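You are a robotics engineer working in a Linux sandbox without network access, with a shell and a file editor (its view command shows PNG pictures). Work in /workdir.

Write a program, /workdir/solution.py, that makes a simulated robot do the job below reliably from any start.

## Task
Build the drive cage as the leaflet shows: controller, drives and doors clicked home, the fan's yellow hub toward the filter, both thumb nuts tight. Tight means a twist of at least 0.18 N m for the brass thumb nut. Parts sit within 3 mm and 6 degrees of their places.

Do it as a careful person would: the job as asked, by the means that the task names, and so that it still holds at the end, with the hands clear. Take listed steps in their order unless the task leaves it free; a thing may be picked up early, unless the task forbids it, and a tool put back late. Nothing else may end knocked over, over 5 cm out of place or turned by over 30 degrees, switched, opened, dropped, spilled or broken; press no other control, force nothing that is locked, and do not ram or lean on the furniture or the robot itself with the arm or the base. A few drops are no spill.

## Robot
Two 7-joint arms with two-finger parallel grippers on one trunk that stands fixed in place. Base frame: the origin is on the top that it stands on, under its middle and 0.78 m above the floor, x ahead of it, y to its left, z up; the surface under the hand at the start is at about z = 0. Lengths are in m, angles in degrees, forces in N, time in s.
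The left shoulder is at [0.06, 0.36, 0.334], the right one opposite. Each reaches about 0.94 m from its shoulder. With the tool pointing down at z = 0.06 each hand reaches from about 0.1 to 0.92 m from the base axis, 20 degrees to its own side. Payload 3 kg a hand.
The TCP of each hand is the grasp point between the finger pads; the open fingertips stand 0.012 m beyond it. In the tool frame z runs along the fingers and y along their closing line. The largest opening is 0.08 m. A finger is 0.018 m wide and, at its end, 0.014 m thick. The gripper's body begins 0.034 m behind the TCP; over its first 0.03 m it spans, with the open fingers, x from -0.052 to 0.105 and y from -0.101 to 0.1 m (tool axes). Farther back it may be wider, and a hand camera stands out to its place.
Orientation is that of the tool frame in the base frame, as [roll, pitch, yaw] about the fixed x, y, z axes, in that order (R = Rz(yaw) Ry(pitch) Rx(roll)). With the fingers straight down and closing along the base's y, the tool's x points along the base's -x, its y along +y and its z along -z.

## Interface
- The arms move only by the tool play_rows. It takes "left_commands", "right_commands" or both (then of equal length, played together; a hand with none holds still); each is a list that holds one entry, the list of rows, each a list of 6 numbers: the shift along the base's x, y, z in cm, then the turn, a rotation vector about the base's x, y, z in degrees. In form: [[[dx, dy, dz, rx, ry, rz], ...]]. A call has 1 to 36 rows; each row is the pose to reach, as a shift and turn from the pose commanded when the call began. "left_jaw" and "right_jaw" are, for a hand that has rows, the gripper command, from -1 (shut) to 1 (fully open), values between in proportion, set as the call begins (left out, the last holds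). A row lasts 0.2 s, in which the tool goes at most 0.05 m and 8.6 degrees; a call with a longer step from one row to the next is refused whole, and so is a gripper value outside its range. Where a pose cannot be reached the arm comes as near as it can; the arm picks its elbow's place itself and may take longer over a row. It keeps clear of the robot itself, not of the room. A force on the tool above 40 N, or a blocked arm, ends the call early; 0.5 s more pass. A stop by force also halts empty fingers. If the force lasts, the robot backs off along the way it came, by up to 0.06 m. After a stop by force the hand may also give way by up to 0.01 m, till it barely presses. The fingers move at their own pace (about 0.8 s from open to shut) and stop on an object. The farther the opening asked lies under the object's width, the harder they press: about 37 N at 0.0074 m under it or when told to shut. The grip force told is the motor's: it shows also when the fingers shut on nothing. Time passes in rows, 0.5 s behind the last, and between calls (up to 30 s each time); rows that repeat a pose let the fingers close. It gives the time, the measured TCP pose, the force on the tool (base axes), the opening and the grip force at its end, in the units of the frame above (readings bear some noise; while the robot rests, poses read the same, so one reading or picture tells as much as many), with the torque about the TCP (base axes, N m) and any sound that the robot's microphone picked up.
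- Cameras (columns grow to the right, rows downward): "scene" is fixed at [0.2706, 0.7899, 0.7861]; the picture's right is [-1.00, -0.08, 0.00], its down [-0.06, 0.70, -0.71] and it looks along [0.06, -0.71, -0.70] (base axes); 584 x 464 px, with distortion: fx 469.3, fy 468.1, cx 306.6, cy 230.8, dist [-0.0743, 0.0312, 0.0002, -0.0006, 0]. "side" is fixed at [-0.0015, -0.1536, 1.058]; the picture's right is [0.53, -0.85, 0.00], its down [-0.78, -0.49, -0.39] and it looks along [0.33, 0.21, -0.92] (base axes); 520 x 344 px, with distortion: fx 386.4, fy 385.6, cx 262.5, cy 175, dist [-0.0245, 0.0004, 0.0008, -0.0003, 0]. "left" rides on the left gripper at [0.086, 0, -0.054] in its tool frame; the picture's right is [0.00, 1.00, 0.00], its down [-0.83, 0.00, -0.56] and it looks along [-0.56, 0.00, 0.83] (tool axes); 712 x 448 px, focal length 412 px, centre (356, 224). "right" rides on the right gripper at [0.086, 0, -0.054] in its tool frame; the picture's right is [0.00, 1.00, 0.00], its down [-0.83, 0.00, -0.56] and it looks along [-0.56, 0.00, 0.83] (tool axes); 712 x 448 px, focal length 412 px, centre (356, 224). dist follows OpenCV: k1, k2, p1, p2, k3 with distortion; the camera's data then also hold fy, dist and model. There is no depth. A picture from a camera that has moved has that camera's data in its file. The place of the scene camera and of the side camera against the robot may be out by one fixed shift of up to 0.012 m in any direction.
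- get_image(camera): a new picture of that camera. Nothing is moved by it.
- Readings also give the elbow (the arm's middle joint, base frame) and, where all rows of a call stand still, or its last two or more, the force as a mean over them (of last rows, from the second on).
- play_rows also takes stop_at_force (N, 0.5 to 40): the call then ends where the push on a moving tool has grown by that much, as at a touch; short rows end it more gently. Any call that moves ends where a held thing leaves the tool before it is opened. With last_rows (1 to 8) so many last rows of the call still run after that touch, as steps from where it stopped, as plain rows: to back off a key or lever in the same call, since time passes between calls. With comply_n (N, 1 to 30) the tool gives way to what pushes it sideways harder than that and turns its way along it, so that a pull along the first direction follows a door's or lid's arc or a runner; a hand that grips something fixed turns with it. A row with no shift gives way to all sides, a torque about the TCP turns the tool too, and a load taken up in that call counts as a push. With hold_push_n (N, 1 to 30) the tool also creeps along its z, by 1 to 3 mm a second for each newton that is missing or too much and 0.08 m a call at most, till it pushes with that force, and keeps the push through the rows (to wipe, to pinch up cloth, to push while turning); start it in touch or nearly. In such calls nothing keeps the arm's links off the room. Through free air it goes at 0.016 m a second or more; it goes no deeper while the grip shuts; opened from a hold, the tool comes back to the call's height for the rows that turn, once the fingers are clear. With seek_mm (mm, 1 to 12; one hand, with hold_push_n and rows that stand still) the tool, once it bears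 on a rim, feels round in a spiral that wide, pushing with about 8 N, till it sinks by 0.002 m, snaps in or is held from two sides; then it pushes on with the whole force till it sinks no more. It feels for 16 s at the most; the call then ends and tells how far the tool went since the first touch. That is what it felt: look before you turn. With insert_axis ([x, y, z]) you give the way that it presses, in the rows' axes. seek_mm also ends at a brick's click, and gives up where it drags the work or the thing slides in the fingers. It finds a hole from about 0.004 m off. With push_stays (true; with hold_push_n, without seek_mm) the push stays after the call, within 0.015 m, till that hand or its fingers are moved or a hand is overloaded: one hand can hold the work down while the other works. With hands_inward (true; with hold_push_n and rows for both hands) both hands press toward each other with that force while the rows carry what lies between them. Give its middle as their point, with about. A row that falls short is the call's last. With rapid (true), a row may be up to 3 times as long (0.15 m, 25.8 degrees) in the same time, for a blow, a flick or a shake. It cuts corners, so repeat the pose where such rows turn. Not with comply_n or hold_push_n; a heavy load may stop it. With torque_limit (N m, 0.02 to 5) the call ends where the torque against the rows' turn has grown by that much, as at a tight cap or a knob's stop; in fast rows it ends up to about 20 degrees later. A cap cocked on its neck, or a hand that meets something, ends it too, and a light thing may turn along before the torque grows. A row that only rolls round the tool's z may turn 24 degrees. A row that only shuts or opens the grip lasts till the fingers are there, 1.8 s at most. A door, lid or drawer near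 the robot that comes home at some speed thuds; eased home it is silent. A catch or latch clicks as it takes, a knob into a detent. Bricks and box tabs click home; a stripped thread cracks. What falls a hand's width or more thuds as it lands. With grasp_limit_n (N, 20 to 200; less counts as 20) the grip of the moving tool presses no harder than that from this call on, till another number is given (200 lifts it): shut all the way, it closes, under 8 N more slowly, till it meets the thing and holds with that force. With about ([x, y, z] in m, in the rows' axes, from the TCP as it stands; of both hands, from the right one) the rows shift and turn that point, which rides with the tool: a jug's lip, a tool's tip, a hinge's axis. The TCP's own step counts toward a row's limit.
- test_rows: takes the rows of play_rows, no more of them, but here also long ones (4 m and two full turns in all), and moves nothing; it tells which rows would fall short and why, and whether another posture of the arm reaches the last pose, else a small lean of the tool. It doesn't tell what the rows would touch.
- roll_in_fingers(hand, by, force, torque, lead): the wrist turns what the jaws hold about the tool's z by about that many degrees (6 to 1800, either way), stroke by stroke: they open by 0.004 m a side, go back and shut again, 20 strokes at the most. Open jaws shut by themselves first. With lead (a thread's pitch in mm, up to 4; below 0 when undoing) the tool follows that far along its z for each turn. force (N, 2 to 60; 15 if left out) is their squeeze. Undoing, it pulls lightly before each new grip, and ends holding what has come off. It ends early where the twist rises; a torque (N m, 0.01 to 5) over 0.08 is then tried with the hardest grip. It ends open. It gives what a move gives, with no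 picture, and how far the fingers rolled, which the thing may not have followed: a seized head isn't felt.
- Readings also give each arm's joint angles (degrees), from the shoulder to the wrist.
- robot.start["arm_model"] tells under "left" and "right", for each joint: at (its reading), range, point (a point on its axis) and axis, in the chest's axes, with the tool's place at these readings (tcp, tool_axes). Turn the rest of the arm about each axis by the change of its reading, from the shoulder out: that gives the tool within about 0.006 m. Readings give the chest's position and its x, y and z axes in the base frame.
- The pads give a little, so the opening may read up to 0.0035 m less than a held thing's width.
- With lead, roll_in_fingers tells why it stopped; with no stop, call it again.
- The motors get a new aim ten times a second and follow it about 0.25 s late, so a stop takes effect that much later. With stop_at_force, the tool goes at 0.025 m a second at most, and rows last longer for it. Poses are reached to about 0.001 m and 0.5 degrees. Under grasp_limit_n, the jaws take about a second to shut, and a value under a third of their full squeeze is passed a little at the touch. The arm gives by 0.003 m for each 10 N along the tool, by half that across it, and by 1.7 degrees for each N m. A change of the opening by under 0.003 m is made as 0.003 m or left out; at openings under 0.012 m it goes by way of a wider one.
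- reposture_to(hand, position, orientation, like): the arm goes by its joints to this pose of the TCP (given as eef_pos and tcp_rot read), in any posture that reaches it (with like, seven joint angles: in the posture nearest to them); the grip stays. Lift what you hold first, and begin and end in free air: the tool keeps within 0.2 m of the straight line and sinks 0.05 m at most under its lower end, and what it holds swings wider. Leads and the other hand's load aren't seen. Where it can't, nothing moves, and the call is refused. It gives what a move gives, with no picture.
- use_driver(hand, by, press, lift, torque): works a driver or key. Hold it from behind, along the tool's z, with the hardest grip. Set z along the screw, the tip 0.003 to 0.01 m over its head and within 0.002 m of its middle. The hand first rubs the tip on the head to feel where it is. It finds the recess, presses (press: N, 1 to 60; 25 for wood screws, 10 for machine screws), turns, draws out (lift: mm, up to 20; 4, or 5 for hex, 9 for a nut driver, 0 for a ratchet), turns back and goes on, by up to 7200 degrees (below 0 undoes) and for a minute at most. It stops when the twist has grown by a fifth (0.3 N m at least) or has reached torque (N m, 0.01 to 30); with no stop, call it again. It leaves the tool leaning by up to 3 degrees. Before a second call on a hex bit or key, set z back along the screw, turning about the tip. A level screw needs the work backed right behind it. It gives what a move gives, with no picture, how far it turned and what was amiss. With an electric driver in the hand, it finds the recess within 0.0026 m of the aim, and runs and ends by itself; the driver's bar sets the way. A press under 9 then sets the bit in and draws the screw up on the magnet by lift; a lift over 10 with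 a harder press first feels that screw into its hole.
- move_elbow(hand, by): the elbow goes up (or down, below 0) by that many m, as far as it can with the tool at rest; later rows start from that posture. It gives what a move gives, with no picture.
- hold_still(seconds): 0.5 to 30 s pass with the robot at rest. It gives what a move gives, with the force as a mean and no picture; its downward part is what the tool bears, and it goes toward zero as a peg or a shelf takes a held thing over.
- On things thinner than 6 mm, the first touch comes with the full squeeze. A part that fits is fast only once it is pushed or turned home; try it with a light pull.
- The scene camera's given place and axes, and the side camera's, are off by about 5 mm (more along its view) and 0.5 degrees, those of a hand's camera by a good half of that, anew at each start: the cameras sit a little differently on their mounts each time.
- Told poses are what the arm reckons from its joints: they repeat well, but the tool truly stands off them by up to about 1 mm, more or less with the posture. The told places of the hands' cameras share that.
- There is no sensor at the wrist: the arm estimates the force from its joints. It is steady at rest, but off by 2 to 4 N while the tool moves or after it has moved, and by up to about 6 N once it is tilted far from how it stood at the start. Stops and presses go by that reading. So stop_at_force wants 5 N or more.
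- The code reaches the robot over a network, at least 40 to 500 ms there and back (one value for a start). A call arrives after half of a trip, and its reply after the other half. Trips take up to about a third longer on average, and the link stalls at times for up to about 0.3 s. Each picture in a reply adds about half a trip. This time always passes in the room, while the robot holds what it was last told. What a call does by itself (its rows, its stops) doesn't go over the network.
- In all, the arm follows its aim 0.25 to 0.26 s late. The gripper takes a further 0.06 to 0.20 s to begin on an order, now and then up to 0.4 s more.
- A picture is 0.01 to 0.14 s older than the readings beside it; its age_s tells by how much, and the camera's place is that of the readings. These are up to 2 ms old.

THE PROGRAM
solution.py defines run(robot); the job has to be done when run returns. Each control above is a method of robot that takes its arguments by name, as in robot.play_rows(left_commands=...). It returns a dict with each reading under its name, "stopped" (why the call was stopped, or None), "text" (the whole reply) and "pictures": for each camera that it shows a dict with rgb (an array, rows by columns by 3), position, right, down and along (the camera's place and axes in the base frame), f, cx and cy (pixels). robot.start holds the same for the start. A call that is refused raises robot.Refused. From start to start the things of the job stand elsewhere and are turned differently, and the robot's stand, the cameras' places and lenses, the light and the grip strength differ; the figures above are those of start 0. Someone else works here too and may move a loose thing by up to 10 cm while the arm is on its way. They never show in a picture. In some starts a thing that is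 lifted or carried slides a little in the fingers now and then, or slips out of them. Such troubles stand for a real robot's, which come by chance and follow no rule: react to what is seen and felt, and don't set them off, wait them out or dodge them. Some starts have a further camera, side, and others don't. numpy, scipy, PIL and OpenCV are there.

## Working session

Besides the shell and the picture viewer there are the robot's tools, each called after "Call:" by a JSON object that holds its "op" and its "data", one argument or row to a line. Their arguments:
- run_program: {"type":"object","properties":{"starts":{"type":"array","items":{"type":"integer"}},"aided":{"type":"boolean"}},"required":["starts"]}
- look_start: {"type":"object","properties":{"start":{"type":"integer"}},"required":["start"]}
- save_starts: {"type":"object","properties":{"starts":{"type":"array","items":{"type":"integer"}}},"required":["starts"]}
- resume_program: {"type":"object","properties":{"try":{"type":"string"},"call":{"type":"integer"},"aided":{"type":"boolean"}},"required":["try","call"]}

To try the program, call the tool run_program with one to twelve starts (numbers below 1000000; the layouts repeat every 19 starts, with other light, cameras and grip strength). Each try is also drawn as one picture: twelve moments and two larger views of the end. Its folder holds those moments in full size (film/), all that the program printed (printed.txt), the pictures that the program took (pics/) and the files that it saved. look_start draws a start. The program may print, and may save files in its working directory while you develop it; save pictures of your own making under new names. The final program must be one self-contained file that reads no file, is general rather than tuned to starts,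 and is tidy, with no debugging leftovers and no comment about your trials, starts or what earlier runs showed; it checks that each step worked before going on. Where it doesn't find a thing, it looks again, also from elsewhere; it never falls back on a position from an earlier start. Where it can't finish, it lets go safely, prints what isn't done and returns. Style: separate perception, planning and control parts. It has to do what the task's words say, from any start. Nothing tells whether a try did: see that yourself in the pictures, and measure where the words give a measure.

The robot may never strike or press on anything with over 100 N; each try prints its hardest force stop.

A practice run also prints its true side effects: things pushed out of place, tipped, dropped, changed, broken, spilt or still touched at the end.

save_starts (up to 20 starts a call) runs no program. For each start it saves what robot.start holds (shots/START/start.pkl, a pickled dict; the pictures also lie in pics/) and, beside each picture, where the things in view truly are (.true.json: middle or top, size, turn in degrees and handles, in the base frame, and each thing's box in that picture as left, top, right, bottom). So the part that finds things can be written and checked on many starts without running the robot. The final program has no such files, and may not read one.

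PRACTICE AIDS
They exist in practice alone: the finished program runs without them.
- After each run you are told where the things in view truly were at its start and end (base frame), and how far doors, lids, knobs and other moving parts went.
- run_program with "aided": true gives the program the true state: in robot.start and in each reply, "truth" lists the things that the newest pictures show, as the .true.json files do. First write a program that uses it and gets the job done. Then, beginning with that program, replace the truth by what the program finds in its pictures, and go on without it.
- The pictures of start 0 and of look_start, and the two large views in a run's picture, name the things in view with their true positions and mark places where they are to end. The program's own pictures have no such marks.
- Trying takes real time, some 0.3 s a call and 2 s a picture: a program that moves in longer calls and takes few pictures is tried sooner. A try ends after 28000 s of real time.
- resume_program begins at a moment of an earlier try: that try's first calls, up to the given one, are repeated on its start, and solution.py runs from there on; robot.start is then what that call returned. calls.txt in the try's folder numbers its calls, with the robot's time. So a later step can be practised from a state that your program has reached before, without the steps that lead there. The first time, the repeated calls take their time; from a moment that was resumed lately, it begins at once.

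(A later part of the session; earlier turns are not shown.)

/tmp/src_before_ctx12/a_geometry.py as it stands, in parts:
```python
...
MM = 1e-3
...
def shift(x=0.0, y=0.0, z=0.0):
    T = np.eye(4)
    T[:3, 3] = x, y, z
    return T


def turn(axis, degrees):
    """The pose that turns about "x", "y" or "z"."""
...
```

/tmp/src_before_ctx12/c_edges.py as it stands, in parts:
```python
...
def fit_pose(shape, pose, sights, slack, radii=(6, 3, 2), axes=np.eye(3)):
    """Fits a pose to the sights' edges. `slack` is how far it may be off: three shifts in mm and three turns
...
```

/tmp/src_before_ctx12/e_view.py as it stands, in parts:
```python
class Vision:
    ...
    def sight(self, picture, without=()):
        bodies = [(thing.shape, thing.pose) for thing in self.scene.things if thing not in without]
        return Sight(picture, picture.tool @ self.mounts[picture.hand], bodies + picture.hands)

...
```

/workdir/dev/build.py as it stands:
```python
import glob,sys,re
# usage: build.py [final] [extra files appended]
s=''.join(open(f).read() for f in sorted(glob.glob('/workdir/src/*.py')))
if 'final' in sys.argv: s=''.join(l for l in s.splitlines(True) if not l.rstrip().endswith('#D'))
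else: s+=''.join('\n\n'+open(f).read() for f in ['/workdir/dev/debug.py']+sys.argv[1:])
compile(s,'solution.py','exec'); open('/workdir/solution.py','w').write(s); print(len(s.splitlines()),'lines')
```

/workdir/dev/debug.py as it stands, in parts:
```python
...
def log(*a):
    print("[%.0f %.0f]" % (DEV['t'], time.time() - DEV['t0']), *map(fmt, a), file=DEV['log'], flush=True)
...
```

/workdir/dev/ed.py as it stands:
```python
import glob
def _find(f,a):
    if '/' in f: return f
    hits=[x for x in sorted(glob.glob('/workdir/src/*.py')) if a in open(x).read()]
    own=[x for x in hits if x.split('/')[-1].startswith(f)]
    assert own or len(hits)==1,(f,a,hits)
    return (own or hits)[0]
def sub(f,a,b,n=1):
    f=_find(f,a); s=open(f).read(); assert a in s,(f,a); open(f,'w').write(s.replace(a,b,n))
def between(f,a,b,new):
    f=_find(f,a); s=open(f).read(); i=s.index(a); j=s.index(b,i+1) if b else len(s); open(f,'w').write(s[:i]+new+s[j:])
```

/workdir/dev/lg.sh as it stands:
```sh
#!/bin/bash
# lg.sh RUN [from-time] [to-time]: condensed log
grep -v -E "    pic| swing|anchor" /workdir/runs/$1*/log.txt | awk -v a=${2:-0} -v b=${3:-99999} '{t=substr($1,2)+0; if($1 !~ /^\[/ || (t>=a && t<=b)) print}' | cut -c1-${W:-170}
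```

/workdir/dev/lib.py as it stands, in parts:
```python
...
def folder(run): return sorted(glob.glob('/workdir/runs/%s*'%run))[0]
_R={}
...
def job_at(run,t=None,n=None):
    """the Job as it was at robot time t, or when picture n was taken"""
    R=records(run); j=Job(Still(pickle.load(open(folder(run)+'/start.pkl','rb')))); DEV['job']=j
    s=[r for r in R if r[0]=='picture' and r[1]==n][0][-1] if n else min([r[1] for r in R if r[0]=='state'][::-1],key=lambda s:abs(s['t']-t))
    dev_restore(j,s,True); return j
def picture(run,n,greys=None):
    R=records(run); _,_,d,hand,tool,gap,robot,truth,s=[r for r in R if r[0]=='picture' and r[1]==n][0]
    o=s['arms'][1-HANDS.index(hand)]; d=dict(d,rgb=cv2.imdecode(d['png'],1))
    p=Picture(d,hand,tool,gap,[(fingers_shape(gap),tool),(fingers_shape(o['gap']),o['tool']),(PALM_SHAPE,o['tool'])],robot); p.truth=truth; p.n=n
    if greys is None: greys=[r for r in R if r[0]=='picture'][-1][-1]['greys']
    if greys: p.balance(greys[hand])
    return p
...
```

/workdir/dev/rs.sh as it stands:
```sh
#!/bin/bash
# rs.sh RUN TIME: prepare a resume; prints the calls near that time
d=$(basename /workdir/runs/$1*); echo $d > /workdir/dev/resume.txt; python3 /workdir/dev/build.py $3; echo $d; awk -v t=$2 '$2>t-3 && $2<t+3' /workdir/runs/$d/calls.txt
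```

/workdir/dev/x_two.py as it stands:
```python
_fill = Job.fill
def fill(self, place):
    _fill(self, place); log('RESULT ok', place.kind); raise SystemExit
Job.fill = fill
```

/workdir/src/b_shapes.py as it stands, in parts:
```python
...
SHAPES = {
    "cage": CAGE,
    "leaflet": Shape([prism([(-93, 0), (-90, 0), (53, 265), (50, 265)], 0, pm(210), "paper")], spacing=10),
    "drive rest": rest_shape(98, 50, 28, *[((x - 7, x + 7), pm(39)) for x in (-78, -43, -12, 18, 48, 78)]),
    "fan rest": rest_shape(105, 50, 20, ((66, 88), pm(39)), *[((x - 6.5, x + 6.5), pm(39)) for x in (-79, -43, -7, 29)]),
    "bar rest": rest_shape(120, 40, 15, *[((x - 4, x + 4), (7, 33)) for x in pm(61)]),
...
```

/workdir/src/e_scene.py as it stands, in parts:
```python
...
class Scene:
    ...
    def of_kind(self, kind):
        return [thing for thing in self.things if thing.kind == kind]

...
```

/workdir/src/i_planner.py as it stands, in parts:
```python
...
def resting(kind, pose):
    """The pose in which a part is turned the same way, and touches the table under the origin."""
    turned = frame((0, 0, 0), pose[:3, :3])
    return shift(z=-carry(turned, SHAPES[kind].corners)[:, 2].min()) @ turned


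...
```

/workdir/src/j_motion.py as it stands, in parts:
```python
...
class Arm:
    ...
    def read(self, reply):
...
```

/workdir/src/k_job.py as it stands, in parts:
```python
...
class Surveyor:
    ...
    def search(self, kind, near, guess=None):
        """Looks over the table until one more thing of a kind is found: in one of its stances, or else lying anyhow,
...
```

Call:
{"op": "resume_program", "data": {
  "try": "039_start42",
  "call": 83,
  "aided": true
}}

```text
start 42: the program ran to its end; ended at 316 s after 57 calls; force stops 0; side effects: none; picture: runs/040_start42/film.png
truly, at the start (base frame, m): cage fan middle [0.28, -0.354, 0.043], turned -89.0 degrees; dust filter middle [0.337, 0.36, 0.072], turned -54.0 degrees; lock bar middle [0.432, -0.286, 0.019], turned -102.0 degrees; slim drive middle [0.429, 0.234, 0.058], turned -54.0 degrees; slim drive middle [0.412, 0.259, 0.058], turned -54.0 degrees; slim drive middle [0.394, 0.283, 0.058], turned -54.0 degrees; slim drive middle [0.376, 0.307, 0.058], turned -54.0 degrees; bay door middle [0.157, -0.14, 0.011], turned -51.0 degrees; bay door middle [0.163, 0.016, 0.011], turned 57.0 degrees; bay door middle [0.428, -0.037, 0.011], turned 109.0 degrees; bay door middle [0.408, -0.11, 0.011], turned -75.0 degrees; brass thumb nut middle [0.369, -0.32, 0.015], turned -160.0 degrees; brass thumb nut middle [0.198, -0.067, 0.007], turned 72.0 degrees; controller board middle [0.359, 0.331, 0.063], turned -54.0 degrees; drive cage leaflet middle [0.604, -0.077, 0.133], turned -93.0 degrees; drive rest middle [0.383, 0.297, 0.014], turned -54.0 degrees
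truly, at the end (base frame, m): cage fan middle [0.28, -0.354, 0.043], turned -89.0 degrees; dust filter middle [0.337, 0.36, 0.072], turned -54.0 degrees; lock bar middle [0.432, -0.286, 0.019], turned -102.0 degrees; slim drive middle [0.429, 0.234, 0.058], turned -54.0 degrees; slim drive middle [0.412, 0.259, 0.058], turned -54.0 degrees; slim drive middle [0.394, 0.283, 0.058], turned -54.0 degrees; slim drive middle [0.376, 0.307, 0.058], turned -54.0 degrees; bay door middle [0.157, -0.14, 0.011], turned -51.0 degrees; bay door middle [0.163, 0.016, 0.011], turned 57.0 degrees; bay door middle [0.428, -0.037, 0.011], turned 109.0 degrees; bay door middle [0.408, -0.11, 0.011], turned -75.0 degrees; brass thumb nut middle [0.369, -0.32, 0.015], turned -160.0 degrees; brass thumb nut middle [0.198, -0.067, 0.007], turned 72.0 degrees; controller board middle [0.26, 0.245, 0.004], turned 143.0 degrees; drive rest middle [0.383, 0.297, 0.014], turned -54.0 degrees; drive cage frame middle [0.29, 0.03, 0.083], turned -90.0 degrees
controller: no hand can take it as it lies
~~~~~^^^^^^^
  File "solution.py", line 2847, in advance
    elif plan := self.planner.next_pick(loose, place, self.handler.last_arm):
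                 ~~~~~~~~~~~~~~~~~~~~~~^^^^^^^^^^^^^^^^^^^^^^^^^^^^^^^^^^^^^
  File "solution.py", line 2088, in next_pick
    for _, thing, grasp, way in patiently(self.easiest_first(options, aim), 2 * PATIENCE):
                                ~~~~~~~~~^^^^^^^^^^^^^^^^^^^^^^^^^^^^^^^^^^^^^^^^^^^^^^^^
  File "solution.py", line 2099, in easiest_first
    way = self.stances_for(thing, grasp, aim) and self.picking(arm, thing, grasp)
          ~~~~~~~~~~~~~~~~^^^^^^^^^^^^^^^^^^^
  File "solution.py", line 2117, in stances_for
    poses += [resting(thing.kind, thing.pose)] * (aim == "elsewhere" and tilt > 20)
             ~~~~~~~~~~~~~~~~~~~~~~~~~~~~~~~~~~^~~~~~~~~~~~~~~~~~~~~~~~~~~~~~~~~~~~
TypeError: can't multiply sequence by non-int of type 'numpy.bool'

real time 116 s, robot 316 s, 18 pictures
```

```bash
cd /workdir && python3 - <<'E'
exec(open('dev/ed.py').read())
sub('i_','''            poses += [resting(thing.kind, thing.pose)] * (aim == "elsewhere" and tilt > 20)
''','''            if aim == "elsewhere" and tilt > 20:
                poses.append(resting(thing.kind, thing.pose))
''')
E
W=170 dev/lg.sh 040_start42 | grep -v -E "tumbled|track drive|truth drive" | head -34
```

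```text
[181 52] resumed at 181.00 181.10
[181 52] === fill controller -72.80
[181 55] drag controller right <309.9 228.1 20.2|-180.0 0.0 -135.0> <267.6 243.5 20.2|-180.0 0.0 -135.0>
[201 61]    ! play_rows stopped in row 10 (right hand): FORCE (line)  [-1.4 -1.2 -0.3] [-1.8 -0.9  2.8]
[206 64]  wiped <271.3 243.7 20.5|-180.0 0.1 -135.2> [ 5.8 -3.5  8.9]
[219 71] facing controller [(np.int64(1240), np.int64(0)), (np.int64(311), np.int64(2)), (np.int64(1456), np.int64(1))]
[219 71] found controller 0.51 <297.2 231.9 2.9|-120.5 89.1 22.2>
[219 71] track controller 0.73 391 <-1.0 0.0 -0.0|-0.0 -0.5 0.7>
[227 74] track controller 0.86 512 <-0.1 0.8 -0.1|-0.0 0.1 -0.1>
[227 74]       truth controller err [-0.1  1.   0. ] yaw 143.0 tilt 90
[227 74]       truth controller err [-0.1  1.   0. ] yaw 143.0 tilt 90
[234 77] facing controller [(np.int64(918), np.int64(0)), (np.int64(349), np.int64(0)), (np.int64(725), np.int64(5))]
[243 82] track controller 0.86 512 <0.0 -0.0 0.0|0.1 -0.0 -0.0>
[243 82]       truth controller err [-0.1  1.1  0. ] yaw 143.0 tilt 90
[265 92] TROUBLE no hand can take it as it lies
[265 92] === fill controller -72.80
[268 95] drag controller right <296.9 231.1 20.2|-180.0 0.0 -135.0> <254.6 246.5 20.2|-180.0 0.0 -135.0>
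[286 101]    ! play_rows stopped in row 10 (right hand): FORCE (line)  [-0.5 -1.2 -2.4] [-0.4 -0.2  2. ]
[292 104]  wiped <258.1 247.2 20.6|-179.9 0.2 -135.3> [ 5.6 -1.4  8.7]
[305 111] facing controller [(np.int64(941), np.int64(0)), (np.int64(199), np.int64(4)), (np.int64(773), np.int64(3))]
[305 111] found controller 0.42 <260.2 246.3 3.5|-74.9 88.7 69.1>
[305 111] track controller 0.84 462 <-0.5 -0.1 0.2|0.2 0.3 1.2>
[305 111]       truth controller err [ 0.1  1.4 -0. ] yaw 143.0 tilt 90
[316 115] facing controller [(np.int64(1548), np.int64(0)), (np.int64(344), np.int64(24)), (np.int64(1653), np.int64(17))]
[316 116] Traceback (most recent call last):
  File "solution.py", line 3076, in run
    try: real_run(robot)
         ~~~~~~~~^^^^^^^
  File "solution.py", line 2996, in run
    job.build()
    ~~~~~~~~~^^
  File "solution.py", line 2812, in build
    self.fill(place)
    ~~~~~~~~~^^^^^^^
```

```bash
cd /workdir && dev/rs.sh 039_start42 181 dev/x_two.py >/dev/null; cat dev/par.sh; sed -n 1,200p dev/sim.py | head -120
```

```text
#!/bin/bash
# par.sh case...: the harness on two cores
export OMP_NUM_THREADS=1
printf '%s\n' "$@" | xargs -P 2 -n 1 timeout ${TO:-500} python3 /workdir/dev/sim.py
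"""offline kinematic harness: sim.py LAYOUT[:SEED] ... ; env SLIP, MOVE, FROM, V"""
exec(open('/workdir/dev/lib.py').read())
import types
SLIP=float(os.environ.get('SLIP',0)); MOVE=float(os.environ.get('MOVE',0))
class Body:
    def __init__(s,kind,pose): s.kind,s.pose,s.place,s.rise,s.shape,s.tight=kind,pose.copy(),None,0,SHAPES[kind],False
    def boxes(s): return HULLS[s.kind].at(s.pose)
class Fake:
    class Refused(Exception): pass
    def __init__(s,start,state,seed):
        s.start=start; s.t=state['t']; s.rng=np.random.default_rng(seed); s.arms={h:Arm(h,start) for h in HANDS}; s.notes=[]
        for a,d in zip(s.arms.values(),state['arms']): a.q,a.gap=np.array(d['q']),d['gap']; a.aim=a.tool=d['tool']; s.step(a,a.tool) if setattr(a,'load',None) is None else 0; a.fall=None
        s.bodies=[Body(k,p) for k,p,*_ in state['things']]; s.cage=s.bodies[0]; s.extent=state['extent']; s.calls=0; s.drops=0; s.picks=0
        cy=s.cage.pose[1,3]; s.table=((-.05,.80),(cy-.605,cy+.48))
    def note(s,*a): s.notes.append(' '.join(map(fmt,a))); log('  ##',*a)
    def reply(s,stopped=None,text='',heard=None):
        r=dict(stopped=stopped,text=text+'t: ',t=s.t); s.calls+=1
        if heard: r['heard']=heard
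        for h,a in s.arms.items():
            r.update({h+'_joint angles':a.q,h+'_finger_gap':a.gap,h+'_force':np.zeros(3),h+'_eef_pos':a.tool[:3,3],h+'_tcp_rot':Rotation.from_matrix(a.tool[:3,:3]).as_euler('xyz',degrees=True)})
        return r
    def setq(s,a,q):
        a.q=q; a.tool=a.linkage.state(q)[0][0]
        if a.load: a.load.pose=a.tool@inverse(a.hold)
    def check(s,a,what):
        o=[x for x in s.arms.values() if x is not a][0]
        hand=(PALM.grown(-3)+finger_boxes(a.gap)).at(a.tool); links=a.body.boxes(a.q,slice(1,None)).grown(-8); load=a.load.boxes() if a.load else NO_BOXES
        things=[(b.kind,b.boxes()) for b in s.bodies if b is not a.load]+[('mast',MAST),('bases',a.body.base+o.body.base),('other',o.body.boxes(o.q).grown(-8)+(PALM+finger_boxes(o.gap)).at(o.tool)),
            ('table',Boxes.spanning((pm(2000),pm(2000),(-200,-1)))),('wall',Boxes.spanning((pm(2000),(s.table[1][0]/MM-600,s.table[1][0]/MM-150),pm(2000))))]
        allb=sum((b for _,b in things),NO_BOXES)
        for name,mine in (('hand',hand),('links',links),('load',load)):
            if mine.clearance(allb)<-1.2*MM:
                for k,b in things:
                    c=mine.clearance(b)
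                    if c<-1.2*MM and not(name=='load' and (k=='cage' and a.load.pose[2,3]>.06 and tilt_of(a.load.pose)<5 or k.endswith('rest') and tilt_of(a.load.pose)<5)) and (name,k) not in s.seen and not(name=='hand' and a.gap<.001 and k in PRESS_POINTS and what=='rows'):
                        s.seen.add((name,k)); s.note('COLLISION',what,a.hand,name,k,c/MM,a.tool)
    def land(s,b,spread,tumble):
        R=b.pose[:3,:3]; st=[x for x in STANCES[b.kind] if x.steady]
        if tumble: st=[x for x in st if x.tilt>0 or b.kind in('bar','nut')]; stance=st[s.rng.integers(len(st))]; yaw=s.rng.uniform(0,360)
        else: stance=max(STANCES[b.kind],key=lambda x:(b.pose@inverse(x.pose))[2,2]); yaw=heading(b.pose@inverse(stance.pose))
        room=sum((o.boxes() for o in s.bodies if o is not b),MAST+s.arms['left'].body.base+s.arms['right'].body.base)
        for k in range(400):
            xy=b.pose[:2,3]+s.rng.normal(size=2)*(spread+k*.0005); p=stance.placed(*xy,0,yaw)
            if HULLS[b.kind].at(p).clearance(room)>0 and all(lo+.03<v<hi-.03 for v,(lo,hi) in zip(xy,s.table)): break
        b.pose=p
    def let_go(s,a,fell=False):
        b,a.load,a.fall=a.load,None,None
        for pl in s.job.places:
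            for sym in pl.symmetries:
                d=inverse(s.cage.pose@pl.pose@sym)@b.pose
                if pl.kind==b.kind and np.linalg.norm(d[:2,3])<.003 and gap_between(d,np.eye(4))[1]<5 and d[2,3]<pl.entry+.01*fell:
                    b.place=pl; b.rise=.0062 if b.kind=='nut' else .0011*pl.clicks; b.pose=shift(z=b.rise)@s.cage.pose@pl.pose@sym; return
        low=carry(b.pose,b.shape.corners)[:,2].min()
        if low>.03 and not fell: s.note('LETGO HIGH',b.kind,b.pose)
        s.land(b,.02 if low>.03 else 0,low>.03)
        if fell: s.drops+=1; log('  ## fell',b.kind,b.pose)
    def jaw(s,a,v):
        want=(v+1)*.04
        if a.load and want>a.gap+MM: s.let_go(a)
        if a.load: return
        for b in s.bodies:
            if b.kind=='nut' and b.place and want<.02 and np.linalg.norm(b.pose[:3,3]-a.tool[:3,3])<.015 and abs(a.gap-NUT_OPENING)<.001: a.gap=.0245; return
            if b.kind in TRUE_NAMES and want<a.gap and np.linalg.norm(b.pose[:3,3]-a.tool[:3,3])<.13:
                if want==0 and _near_is(b,a): b.pose=swivelled(b.pose,W.skew,a.tool[:3,3])
                l=carry(inverse(a.tool)@b.pose,skin_of(b.kind)); l=l[(np.abs(l[:,0])<.009)&(l[:,2]>-.0065)&(l[:,2]<.0122)&(np.abs(l[:,1])<a.gap/2+.002)]
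                if len(l)>3 and np.ptp(l[:,1])>want:
                    b.pose=shift(*(a.tool[:3,1]*-(l[:,1].max()+l[:,1].min())/2))@b.pose
                    a.gap=np.ptp(l[:,1])-.0008; a.load=b; b.place=None; a.hold=inverse(b.pose)@a.tool; s.picks+=1
                    a.fall=s.rng.integers(2,7) if s.rng.random()<SLIP else None; a.slide=s.rng.random()<SLIP; return
        a.gap=want
    def meddle(s,a):
        if a.load and a.load.pose[2,3]>.16 and a.slide:
            a.slide=False; a.hold=a.hold@turn('y',s.rng.uniform(-6,6))@shift(s.rng.uniform(-.002,.002),0,-s.rng.uniform(0,.004)); s.setq(a,a.q); log('  ## slid')
        if a.load and a.fall is not None:
            a.fall-=1
            if a.fall<=0 and a.load.pose[2,3]>.05: s.let_go(a,True); a.gap=0.; return True
        if s.rng.random()<MOVE:
            c=[b for b in s.bodies if b.kind in('door','nut') and b.place is None and all(b is not x.load and np.linalg.norm(x.tool[:3,3]-b.pose[:3,3])>.15 for x in s.arms.values())]
            if c: b=c[s.rng.integers(len(c))]; s.land(b,.05,False); log('  ## moved',b.kind,b.pose)
    def step(s,a,goal):
        q=a.q; L=a.linkage
        for _ in range(8):
            (tool,),(points,),(axes,)=L.state(q); e=np.r_[goal[:3,3]-tool[:3,3],cv2.Rodrigues(goal[:3,:3]@tool[:3,:3].T)[0].ravel()]
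            if np.linalg.norm(e)<2e-5: break
            J=np.c_[np.cross(axes,tool[:3,3]-points),axes].T; q=np.clip(q+np.clip(np.degrees(J.T@np.linalg.solve(J@J.T+1e-5*np.eye(6),e)),-12,12),L.range[:,0],L.range[:,1])
        s.setq(a,q)
    def play_rows(s,stop_at_force=None,**k):
        h=[h for h in HANDS if h+'_commands' in k][0]; a=s.arms[h]; rows=k[h+'_commands'][0]; A=a.aim; s.seen=set(); s.t+=.5+.2*len(rows)
        if 'torque_limit' in k:
            b=min([b for b in s.bodies if b.kind=='nut'],key=lambda b:np.linalg.norm(b.pose[:3,3]-a.tool[:3,3])); return s.reply('the torque grew' if b.tight else None)
        if h+'_jaw' in k: s.jaw(a,k[h+'_jaw'])
        for r in rows:
            P=frame(A[:3,3]+np.array(r[:3])/100,cv2.Rodrigues(np.radians(r[3:]))[0]@A[:3,:3]); s.step(a,P); a.aim=P
            stop="the force on the tool changed by as much as was asked; the commanded pose now lies on the row's line"
            if stop_at_force and a.gap<.001 and not a.load:
                for b in s.bodies:
                    if b.place and b.kind!='nut':
                        top=carry(b.pose,np.array(PRESS_POINTS[b.kind])*MM)
                        if np.linalg.norm(top[:2]-a.tool[:2,3])<.004 and a.tool[2,3]-FINGERTIP<top[2]:
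                            snap=b.rise>0 and stop_at_force>15
                            if snap: b.pose=shift(z=-b.rise)@b.pose; b.rise=0
                            return s.reply(stop,heard='snap' if snap else None)
            if stop_at_force and a.load and carry(a.load.pose,a.load.shape.corners)[:,2].min()<-MM and r[2]<0: return s.reply(stop)
            s.check(a,'rows')
        if gap_between(a.aim,a.tool)[0]>.003: s.note('SHORT',h,a.aim,a.q); return s.reply(text='out of reach')
        if s.meddle(a): a.aim=a.tool; return s.reply('the held thing left the tool')
        return s.reply()
    def reposture_to(s,hand,position,orientation,like):
        a=s.arms[hand]; o=[x for x in s.arms.values() if x is not a][0]; q0=a.q; q1=np.array(like); s.seen=set()
        path=q0+np.linspace(0,1,2+int(np.abs(q1-q0).max()/4))[:,None]*(q1-q0)
        if (a.body.boxes(path,slice(1,None))+PALM.at(a.linkage.state(path)[0])).clearance(o.body.boxes(o.q)+PALM.at(o.tool))<0: s.note('refused',hand); raise s.Refused()
        for q in path: s.setq(a,q); s.check(a,'swing')
        a.aim=frame(position,Rotation.from_euler('xyz',orientation,degrees=True).as_matrix()); s.step(a,a.aim); s.t+=.75+np.abs(q1-q0).max()/38
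        s.meddle(a); return s.reply()
    def roll_in_fingers(s,hand,by,**k):
        a=s.arms[hand]; s.t+=by/15
        if a.load: s.let_go(a)
        b=min([b for b in s.bodies if b.kind=='nut'],key=lambda b:np.linalg.norm(b.pose[:3,3]-a.tool[:3,3]))
        d=min(b.rise,min(by,940)/360*MM); b.rise-=d; b.pose=shift(z=-d)@b.pose; s.step(a,shift(z=-d)@a.aim); a.aim=a.tool; a.gap=.032; b.tight=b.rise<1e-6
        return s.reply(text='the twist at the wrist rose to the torque asked for' if b.tight else '')
```

Call:
{"op": "resume_program", "data": {
  "try": "039_start42",
  "call": 83,
  "aided": true
}}

```text
start 42: the program ran to its end; ended at 493 s after 138 calls; force stops 0; side effects: none; picture: runs/041_start42/film.png
truly, at the start (base frame, m): cage fan middle [0.28, -0.354, 0.043], turned -89.0 degrees; dust filter middle [0.337, 0.36, 0.072], turned -54.0 degrees; lock bar middle [0.432, -0.286, 0.019], turned -102.0 degrees; slim drive middle [0.429, 0.234, 0.058], turned -54.0 degrees; slim drive middle [0.412, 0.259, 0.058], turned -54.0 degrees; slim drive middle [0.394, 0.283, 0.058], turned -54.0 degrees; slim drive middle [0.376, 0.307, 0.058], turned -54.0 degrees; bay door middle [0.157, -0.14, 0.011], turned -51.0 degrees; bay door middle [0.163, 0.016, 0.011], turned 57.0 degrees; bay door middle [0.428, -0.037, 0.011], turned 109.0 degrees; bay door middle [0.408, -0.11, 0.011], turned -75.0 degrees; brass thumb nut middle [0.369, -0.32, 0.015], turned -160.0 degrees; brass thumb nut middle [0.198, -0.067, 0.007], turned 72.0 degrees; controller board middle [0.359, 0.331, 0.063], turned -54.0 degrees; drive cage leaflet middle [0.604, -0.077, 0.133], turned -93.0 degrees; drive rest middle [0.383, 0.297, 0.014],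 turned -54.0 degrees
truly, at the end (base frame, m): cage fan middle [0.28, -0.354, 0.043], turned -89.0 degrees; dust filter middle [0.337, 0.36, 0.072], turned -54.0 degrees; lock bar middle [0.432, -0.286, 0.019], turned -102.0 degrees; slim drive middle [0.429, 0.234, 0.058], turned -54.0 degrees; slim drive middle [0.412, 0.259, 0.058], turned -54.0 degrees; slim drive middle [0.394, 0.283, 0.058], turned -54.0 degrees; slim drive middle [0.376, 0.307, 0.058], turned -54.0 degrees; bay door middle [0.157, -0.14, 0.011], turned -51.0 degrees; bay door middle [0.163, 0.016, 0.011], turned 57.0 degrees; bay door middle [0.428, -0.037, 0.011], turned 109.0 degrees; bay door middle [0.408, -0.11, 0.011], turned -75.0 degrees; brass thumb nut middle [0.369, -0.32, 0.015], turned -160.0 degrees; brass thumb nut middle [0.198, -0.067, 0.007], turned 72.0 degrees; controller board middle [0.29, 0.103, 0.075], turned -90.0 degrees; drive cage frame middle [0.29, 0.03, 0.083], turned -90.0 degrees; drive rest middle [0.383, 0.297, 0.014], turned -54.0 degrees
controller: no hand can take it as it lies
controller: no hand can take it as it lies
real time 153 s, robot 493 s, 36 pictures
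```

```bash
cd /workdir && dev/rs.sh 039_start47 2382 dev/x_two.py
```

```text
3086 lines
039_start47
1126 2379.6 s play_rows
1127 2380.9 s play_rows
1128 2382.4 s play_rows
1129 2384.8 s reposture_to
```

Call:
{"op": "resume_program", "data": {
  "try": "039_start47",
  "call": 1128,
  "aided": true
}}

```text
start 47: the program ran to its end; ended at 3023 s after 411 calls; force stops 2, the hardest at 40 N; side effects: none; picture: runs/042_start47/film.png
truly, at the start (base frame, m): cage fan middle [0.231, -0.291, 0.043], turned -87.0 degrees; dust filter middle [0.361, 0.409, 0.072], turned -98.0 degrees; lock bar middle [0.36, -0.205, 0.019], turned -90.0 degrees; slim drive middle [0.338, 0.255, 0.058], turned -98.0 degrees; slim drive middle [0.343, 0.285, 0.058], turned -98.0 degrees; slim drive middle [0.347, 0.314, 0.058], turned -98.0 degrees; slim drive middle [0.351, 0.344, 0.058], turned -98.0 degrees; bay door middle [0.134, -0.098, 0.011], turned 0.0 degrees; bay door middle [0.388, 0.1, 0.011], turned 51.0 degrees; bay door middle [0.433, -0.225, 0.011], turned 87.0 degrees; bay door middle [0.131, -0.023, 0.011], turned -60.0 degrees; brass thumb nut middle [0.464, -0.175, 0.007], turned 111.0 degrees; brass thumb nut middle [0.397, -0.028, 0.007], turned 98.0 degrees; controller board middle [0.356, 0.373, 0.063], turned -98.0 degrees; drive cage leaflet middle [0.557, 0.077, 0.133], turned -93.0 degrees; drive rest middle [0.35, 0.332, 0.014], turned -98.0 degrees
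truly, at the end (base frame, m): cage fan middle [0.24, 0.018, 0.138], turned -81.0 degrees; dust filter middle [0.216, 0.084, 0.141], turned 57.0 degrees; lock bar middle [0.262, 0.081, 0.147], turned -90.0 degrees; slim drive middle [0.24, 0.082, 0.07], turned -90.0 degrees; slim drive middle [0.24, 0.058, 0.07], turned -90.0 degrees; slim drive middle [0.24, 0.13, 0.07], turned -90.0 degrees; slim drive middle [0.24, 0.106, 0.07], turned -90.0 degrees; bay door middle [0.383, 0.14, 0.013], turned -119.0 degrees; bay door middle [0.237, 0.144, 0.141], turned -93.0 degrees; bay door middle [0.531, 0.39, 0.01], turned -123.0 degrees; bay door middle [0.376, 0.122, 0.013], turned -120.0 degrees; brass thumb nut middle [0.509, -0.274, 0.007], turned 80.0 degrees; brass thumb nut middle [0.262, 0.18, 0.151], turned 98.0 degrees; controller board middle [0.24, 0.153, 0.075], turned -90.0 degrees; drive rest middle [0.35, 0.332, 0.014], turned -98.0 degrees
nut: the fingers didn't close on it
nut: the right arm was stopped: stopped in row 4 (right hand): the held thing left the tool; the commanded pose is now the measured one
nut: it caught on the way in
nut: it caught on the way in
nut: the right arm was stopped: stopped in row 6 (right hand): the held thing left the tool; the commanded pose is now the measured one
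nut: it caught on the way in
nut: it caught on the way in
nut: it caught on the way in
nut: it caught on the way in
nut: it caught on the way in
nut: it caught on the way in
nut: it caught on the way in
nut: it caught on the way in
nut: it caught on the way in
Stopped: the nut doesn't go into its place
Not done: nut
real time 970 s, robot 3023 s, 90 pictures
```

```bash
cd /workdir; W=150 dev/lg.sh 042_start47 | grep -v -E "tumbled" | head -32; python3 - <<'E'
import cv2,glob,numpy as np
f=sorted(glob.glob('/workdir/runs/042_start47/film/*.png')); print([x.split('/')[-1] for x in f])
cv2.imwrite('/workdir/v/a.png',np.hstack([cv2.imread(x)[:,70:570] for x in (f[0],f[4],f[8])]))
E
```

```text
[2363 679] resumed at 2363.20 2363.20
[2363 679] === fill nut 100.00
[2363 680] pick nut right <463.9 -174.9 6.5|-0.0 0.1 -9.3> hold <1.1 0.9 8.5|-180.0 14.1 -140.7> 0.04
[2365 680]    ! play_rows  {'heard': 'thud'} [ 0.2  0.8 -0.1] [1.3 0.7 0.5]
[2367 681] track nut 0.94 73 <0.1 0.2 0.0|0.1 -0.0 0.0>
[2367 681]       truth nut err [ 0.1  0.3 -0.5] yaw 124.0 tilt 0
[2373 683] track nut 0.91 142 <0.1 -0.1 0.0|-0.0 0.0 1.0>
[2373 683]       truth nut err [ 0.2  0.3 -0.4] yaw 124.0 tilt 0
[2379 684]  grip 0.00 25.60 [ 1.   1.6 -0.4]
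[2381 685] TROUBLE the fingers didn't close on it
[2381 685] === fill nut 100.00
[2385 686] pick nut right <464.2 -174.7 6.6|0.0 0.1 -9.3> hold <-0.2 1.4 8.5|179.9 -14.0 99.3> 0.04
[2389 687] track nut 1.00 54 <0.2 -0.5 -0.1|-0.1 -0.1 4.3>
[2389 687]       truth nut err [ 0.3 -0.2 -0.5] yaw 124.0 tilt 0
[2395 689] track nut 0.96 128 <-0.1 -0.1 0.0|0.1 0.0 -2.0>
[2395 689]       truth nut err [ 0.1 -0.3 -0.5] yaw 124.0 tilt 0
[2401 691]  grip 24.40 25.60 [-0.2  0.1  2.9]
[2405 693] set down <510.0 -275.0 6.5|0.1 0.1 -9.3>
[2417 698] pick nut right <510.0 -275.0 6.5|0.1 0.1 -9.3> hold <0.0 0.0 7.5|180.0 0.0 120.0> 0.04
[2421 699] track nut 0.96 75 <0.1 0.2 -0.0|-0.0 -0.1 -4.8>
[2421 699]       truth nut err [ 0.1 -0.8 -0.5] yaw 124.0 tilt 0
[2427 701] track nut 0.87 135 <-0.2 -0.1 0.0|0.0 0.0 0.1>
[2427 701]       truth nut err [-0.1 -0.9 -0.5] yaw 124.0 tilt 0
[2433 702]  grip 24.30 25.60 [1.3 1.9 1.2]
[2436 703]    ! play_rows stopped in row 4 (right hand): the held thing left the tool; the commanded pose is now the measured one  [-0.4  1.4  0.3] [1
[2436 703] TROUBLE the right arm was stopped: stopped in row 4 (right hand): the held thing left the tool; the commanded pose is now the measured one
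[2436 703] === fill nut 100.00
[2445 707] found nut 0.68 <492.0 -316.1 6.0|179.3 -0.5 -179.8>
[2445 707] track nut 0.99 146 <0.1 0.0 -0.5|0.7 -0.5 -1.0>
[2445 707]       truth nut err [-0.1 -1.1 -0.5] yaw 144.0 tilt 180
[2445 707] pick nut right <491.9 -316.1 6.5|180.0 -0.0 -178.8> hold <0.9 0.5 -9.6|0.0 -26.0 -148.8> 0.04
[2452 709] track nut 1.00 81 <0.8 0.6 -0.0|0.1 -0.1 1.0>
['00_0s.png', '01_64s.png', '02_154s.png', '03_304s.png', '04_463s.png', '05_710s.png', '06_979s.png', '07_1210s.png', '08_1496s.png', '09_2045s.png', '10_2526s.png', '11_3023s.png']
```

View /workdir/v/a.png

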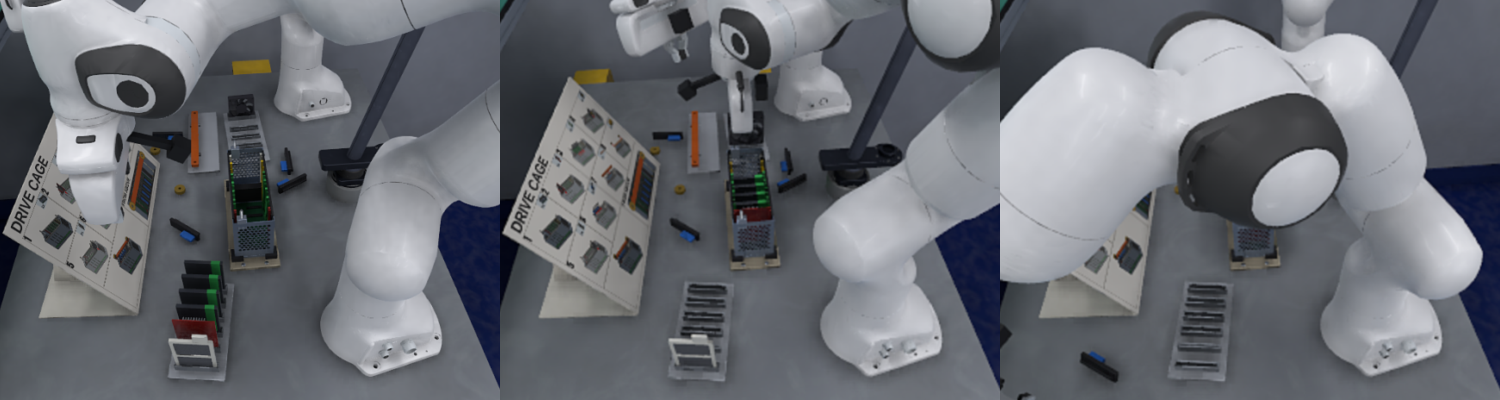

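```bash
cd /workdir && W=135 dev/lg.sh 042_start47 2446 2800 | grep -v -E "tumbled|observer|miss|lowered|FORCE" | head -70; grep "pick nut" runs/039_start47/log.txt | cut -c1-150
```

```text
[2452 709] track nut 1.00 81 <0.8 0.6 -0.0|0.1 -0.1 1.0>
[2452 709]       truth nut err [-1.  -0.5 -0.5] yaw 144.0 tilt 180
[2458 711] track nut 1.00 147 <-0.2 0.1 -0.3|0.0 -0.2 3.2>
[2458 711]       truth nut err [-0.8 -0.4 -0.2] yaw 144.0 tilt 180
[2464 713]  grip 24.60 25.60 [0.6 0.9 2.6]
[2468 714] set down <510.0 -275.0 14.0|-115.0 56.1 8.8>
[2489 722] found nut 0.28 <511.6 -270.9 11.6|-2.0 0.2 -23.7>
[2489 723] track nut 0.48 72 <-0.1 -0.1 -0.2|-1.9 -0.2 3.7>
[2496 727] track nut 0.37 62 <-0.8 0.1 3.0|3.9 0.1 -2.8>
[2504 732] fallen nut <511.5 -271.1 11.5|-3.9 0.1 -20.1> (0.8964811402271999, 223, np.float64(0.13026418739753698)) <514.9 -275.8 12.5|
[2504 732]       truth nut err [-0.1 -0.8  0.5] yaw -150.0 tilt 90
[2504 732]       truth nut err [-0.1 -0.8  0.5] yaw -150.0 tilt 90
[2504 733] pick nut right <514.9 -275.8 12.5|90.2 66.1 -150.2> hold <-2.7 1.2 2.7|180.0 76.1 156.1> 0.04
[2510 734] track nut 0.92 47 <-1.8 1.0 -0.0|-0.4 0.3 0.7>
[2510 734]       truth nut err [-0.2 -0.9  2.5] yaw -150.0 tilt 90
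[2516 736] track nut 0.93 113 <1.2 -0.7 0.3|-0.1 -0.6 -1.6>
[2516 736]       truth nut err [-0.2 -0.6  1.1] yaw -150.0 tilt 90
[2522 737]  grip 23.30 25.60 [0.8 0.9 2. ]
[2526 739] set down <510.0 -275.0 11.2|24.3 42.6 153.3>
[2546 747] found nut 0.81 <514.0 -281.4 6.6|0.3 1.1 1.0>
[2546 747] track nut 0.98 153 <0.1 -0.0 -0.0|-0.3 -1.0 2.0>
[2546 747]       truth nut err [ 0.1 -0.4 -0.5] yaw 142.0 tilt 0
[2546 747] pick nut right <514.1 -281.4 6.5|0.0 0.0 3.1> hold <0.0 0.0 7.5|180.0 0.0 -150.0> 0.04
[2550 748] track nut 0.89 65 <-0.3 0.4 -0.0|-0.0 -0.0 -6.0>
[2550 748]       truth nut err [-0.2 -0.  -0.5] yaw 142.0 tilt 0
[2557 750] track nut 0.86 134 <0.3 0.0 0.2|0.0 0.0 -5.6>
[2557 750]       truth nut err [ 0.   0.  -0.3] yaw 142.0 tilt 0
[2563 751]  grip 23.30 25.60 [-0.9  1.5  0.8]
[2572 757]  held 0.73 45 <-0.4 -0.0 -0.0|-0.5 0.3 -0.1>
[2572 757]       truth nut err [-0.4 -0.   0.4] yaw 142.0 tilt 0
[2577 760]  held 0.66 40 <0.1 -0.1 -0.3|-0.1 -0.1 -0.0>
[2577 760]       truth nut err [0.  0.1 0. ] yaw 142.0 tilt 1
[2587 765] TROUBLE it caught on the way in
[2587 765] === fill nut 100.00
[2592 769]  held 0.75 46 <0.1 0.1 0.5|-0.1 0.2 -0.1>
[2592 769]       truth nut err [-0.1  0.5 -0.2] yaw 142.0 tilt 0
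[2597 772]  held 0.63 37 <-0.3 -0.0 -0.5|-0.3 0.2 0.0>
[2597 772]       truth nut err [ 0.  -0.1  0.2] yaw 142.0 tilt 0
[2607 777] TROUBLE it caught on the way in
[2607 777] === fill nut 100.00
[2614 780] put away <510.0 -275.0 14.2|180.0 0.0 180.0>
[2626 785] found nut 0.81 <509.7 -275.3 6.7|0.9 0.6 -14.8>
[2626 785] track nut 0.98 152 <0.1 -0.1 -0.2|-0.8 -0.6 -3.4>
[2626 785]       truth nut err [-0.3 -0.4 -0.5] yaw 112.0 tilt 0
[2626 785] pick nut right <509.7 -275.4 6.5|0.0 0.1 -18.3> hold <0.0 0.0 7.5|180.0 0.0 180.0> 0.04
[2630 786] track nut 0.93 72 <-0.1 0.1 -0.0|-0.0 -0.0 3.0>
[2630 786]       truth nut err [-0.3 -0.3 -0.5] yaw 112.0 tilt 0
[2637 788] track nut 0.87 131 <0.3 0.0 0.2|0.1 0.0 1.3>
[2637 788]       truth nut err [-0.  -0.3 -0.3] yaw 112.0 tilt 0
[2642 789]  grip 24.80 25.60 [-0.3  2.6  0.9]
[2644 790]    ! play_rows stopped in row 6 (right hand): the held thing left the tool; the commanded pose is now the measured one  [-0.
[2644 790] TROUBLE the right arm was stopped: stopped in row 6 (right hand): the held thing left the tool; the commanded pose is now th
[2644 790] === fill nut 100.00
[2653 793] found nut 0.80 <510.3 -274.8 7.0|0.4 0.6 14.0>
[2653 793] track nut 0.96 150 <0.2 -0.1 -0.4|-0.3 -0.6 -3.1>
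[2653 793]       truth nut err [ 0.6 -0.9 -0.4] yaw 107.0 tilt 0
[2653 793] pick nut right <510.6 -274.9 6.6|0.0 0.0 10.9> hold <0.0 0.0 7.5|180.0 0.0 -150.0> 0.04
[2657 794] track nut 0.88 64 <0.2 0.4 -0.0|0.0 -0.0 -6.6>
[2657 794]       truth nut err [ 0.7 -0.5 -0.5] yaw 107.0 tilt 0
[2664 796] track nut 0.85 131 <0.2 -0.1 0.1|-0.0 0.0 -4.6>
[2664 796]       truth nut err [ 0.9 -0.5 -0.4] yaw 107.0 tilt 0
[2670 798]  grip 23.30 25.60 [ 0.1 -0.3 -0.1]
[2677 803]  held 0.79 65 <0.8 0.7 0.5|0.3 -0.3 -0.0>
[2677 803]       truth nut err [-0.1  1.6 -0.5] yaw 157.0 tilt 0
[2682 806]  held 0.72 54 <0.3 0.1 -0.5|0.0 0.0 -0.0>
[2682 806]       truth nut err [-0.   1.5 -0.2] yaw 157.0 tilt 0
[2693 811] TROUBLE it caught on the way in
[2693 811] === fill nut 100.00
[2698 816]  held 0.81 65 <-0.1 0.1 0.2|-0.8 1.4 -0.0>
[2698 816]       truth nut err [-0.5  1.5 -0.3] yaw 157.0 tilt 3
[2124 1108] pick nut right <397.7 -28.1 6.5|-0.1 0.0 2.3> hold <0.0 0.0 7.5|180.0 0.0 150.0> 0.04
[2347 1206] pick nut right <464.0 -175.1 6.5|0.1 0.0 -9.3> hold <0.0 0.0 9.5|-179.9 10.0 -150.0> 0.04
[2388 1217] pick nut right <488.0 -224.3 6.4|-0.0 -0.0 -1.9> hold <0.0 0.0 7.5|180.0 0.0 -150.0> 0.04
```

```bash
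cd /workdir && cat > dev/t_flip.py <<'E'
exec(open('/workdir/dev/lib.py').read())
import re
for run in sys.argv[1:]:
    L=open(folder(run)+'/log.txt').read().splitlines(); out=[]
    for i,l in enumerate(L):
        if '] pick nut' in l:
            ns=[int(x.split()[3]) for x in L[i:i+14] if '    pic ' in x][:2]
            if len(ns)<2 or ns[1]!=ns[0]+1: continue
            p0=np.array([float(v) for v in re.search(r'<(\S+) (\S+) (\S+)\|',l).groups()])*MM
            for k in (1,2):
                j=job_at(run,n=ns[k-1]); ps=[picture(run,n) for n in ns[:k]]
                c=[t for t in ps[-1].truth if t['name']=='brass thumb nut' and np.linalg.norm(t['centre']-p0)<.01]
                if not c: continue
                loose=[t for t in j.scene.of_kind('nut') if t.place is None]; nut=min(loose,key=lambda t:np.linalg.norm(t.pose[:3,3]-p0))
                S=[j.vision.sight(p,[nut]) for p in ps]; z=0.0065 if c[0]['centre'][2]<.01 else .0145
                f=[fit_pose(SHAPES['nut'],shift(*nut.pose[:2,3],z)@turn('y',a),S,(5,5,0.1,0.2,0.2,5),(8,4,3,2)).support for a in ((0,180) if c[0]['tilt']<90 else (180,0))]
                out.append('%.2f/%.2f%s'%(*f,'!!' if f[1]>f[0]-.03 else ''))
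    print(run,*out); _R.clear()
E
ls -d runs/03[6-9]* | xargs -n1 basename | OMP_NUM_THREADS=1 xargs -P2 -n3 python3 dev/t_flip.py
```

```text
036_start11 0.95/0.80 0.80/0.55 0.98/0.80 0.88/0.56
036_start12
036_start13 0.99/0.79 0.89/0.47 0.98/0.72 0.91/0.50
036_start3
036_start7 0.99/0.79 0.92/0.49 1.00/0.80 0.90/0.53
036_start9 1.00/0.82 0.94/0.59 0.99/0.69 0.89/0.52 0.95/0.73 0.88/0.53
037_start14 0.99/0.77 0.89/0.60 0.95/0.73 0.91/0.50
037_start15
037_start16
037_start17
037_start18 0.96/0.89 0.90/0.58 0.99/0.81 0.93/0.58
038_start22 0.97/0.74 0.93/0.54 0.92/0.67 0.96/0.64 1.00/0.81 0.90/0.65 0.95/0.73 0.92/0.64
038_start31 0.97/0.78 0.87/0.44 0.95/0.73 0.86/0.50
038_start33 0.96/0.75 0.80/0.54 0.93/0.75 0.62/0.48
038_start34 0.74/0.58 0.79/0.58 0.98/0.81 0.88/0.64
038_start35 0.56/0.52 0.71/0.55 0.95/0.73 0.86/0.63
038_start36 0.80/0.62 0.84/0.49 0.99/0.79 0.97/0.56
038_start37
039_start37 0.98/0.80 0.92/0.57 1.00/1.00!! 0.81/0.66 1.00/0.77 0.88/0.58
039_start39 1.00/0.79 0.86/0.56
039_start40 0.97/0.74 0.90/0.46 0.76/0.49 0.68/0.58 0.80/0.55 0.71/0.57 0.98/0.81 0.95/0.58
039_start42
039_start43 0.98/0.81 0.91/0.61 0.97/0.80 0.93/0.52
039_start46 1.00/0.81 0.88/0.70 0.55/0.51 0.47/0.29 0.95/0.75 0.87/0.52 0.94/0.66 0.73/0.43 1.00/0.79 0.91/0.55
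039_start47 0.94/0.70 0.90/0.64 0.92/0.64 0.86/0.47 0.98/0.77 0.97/0.59
```

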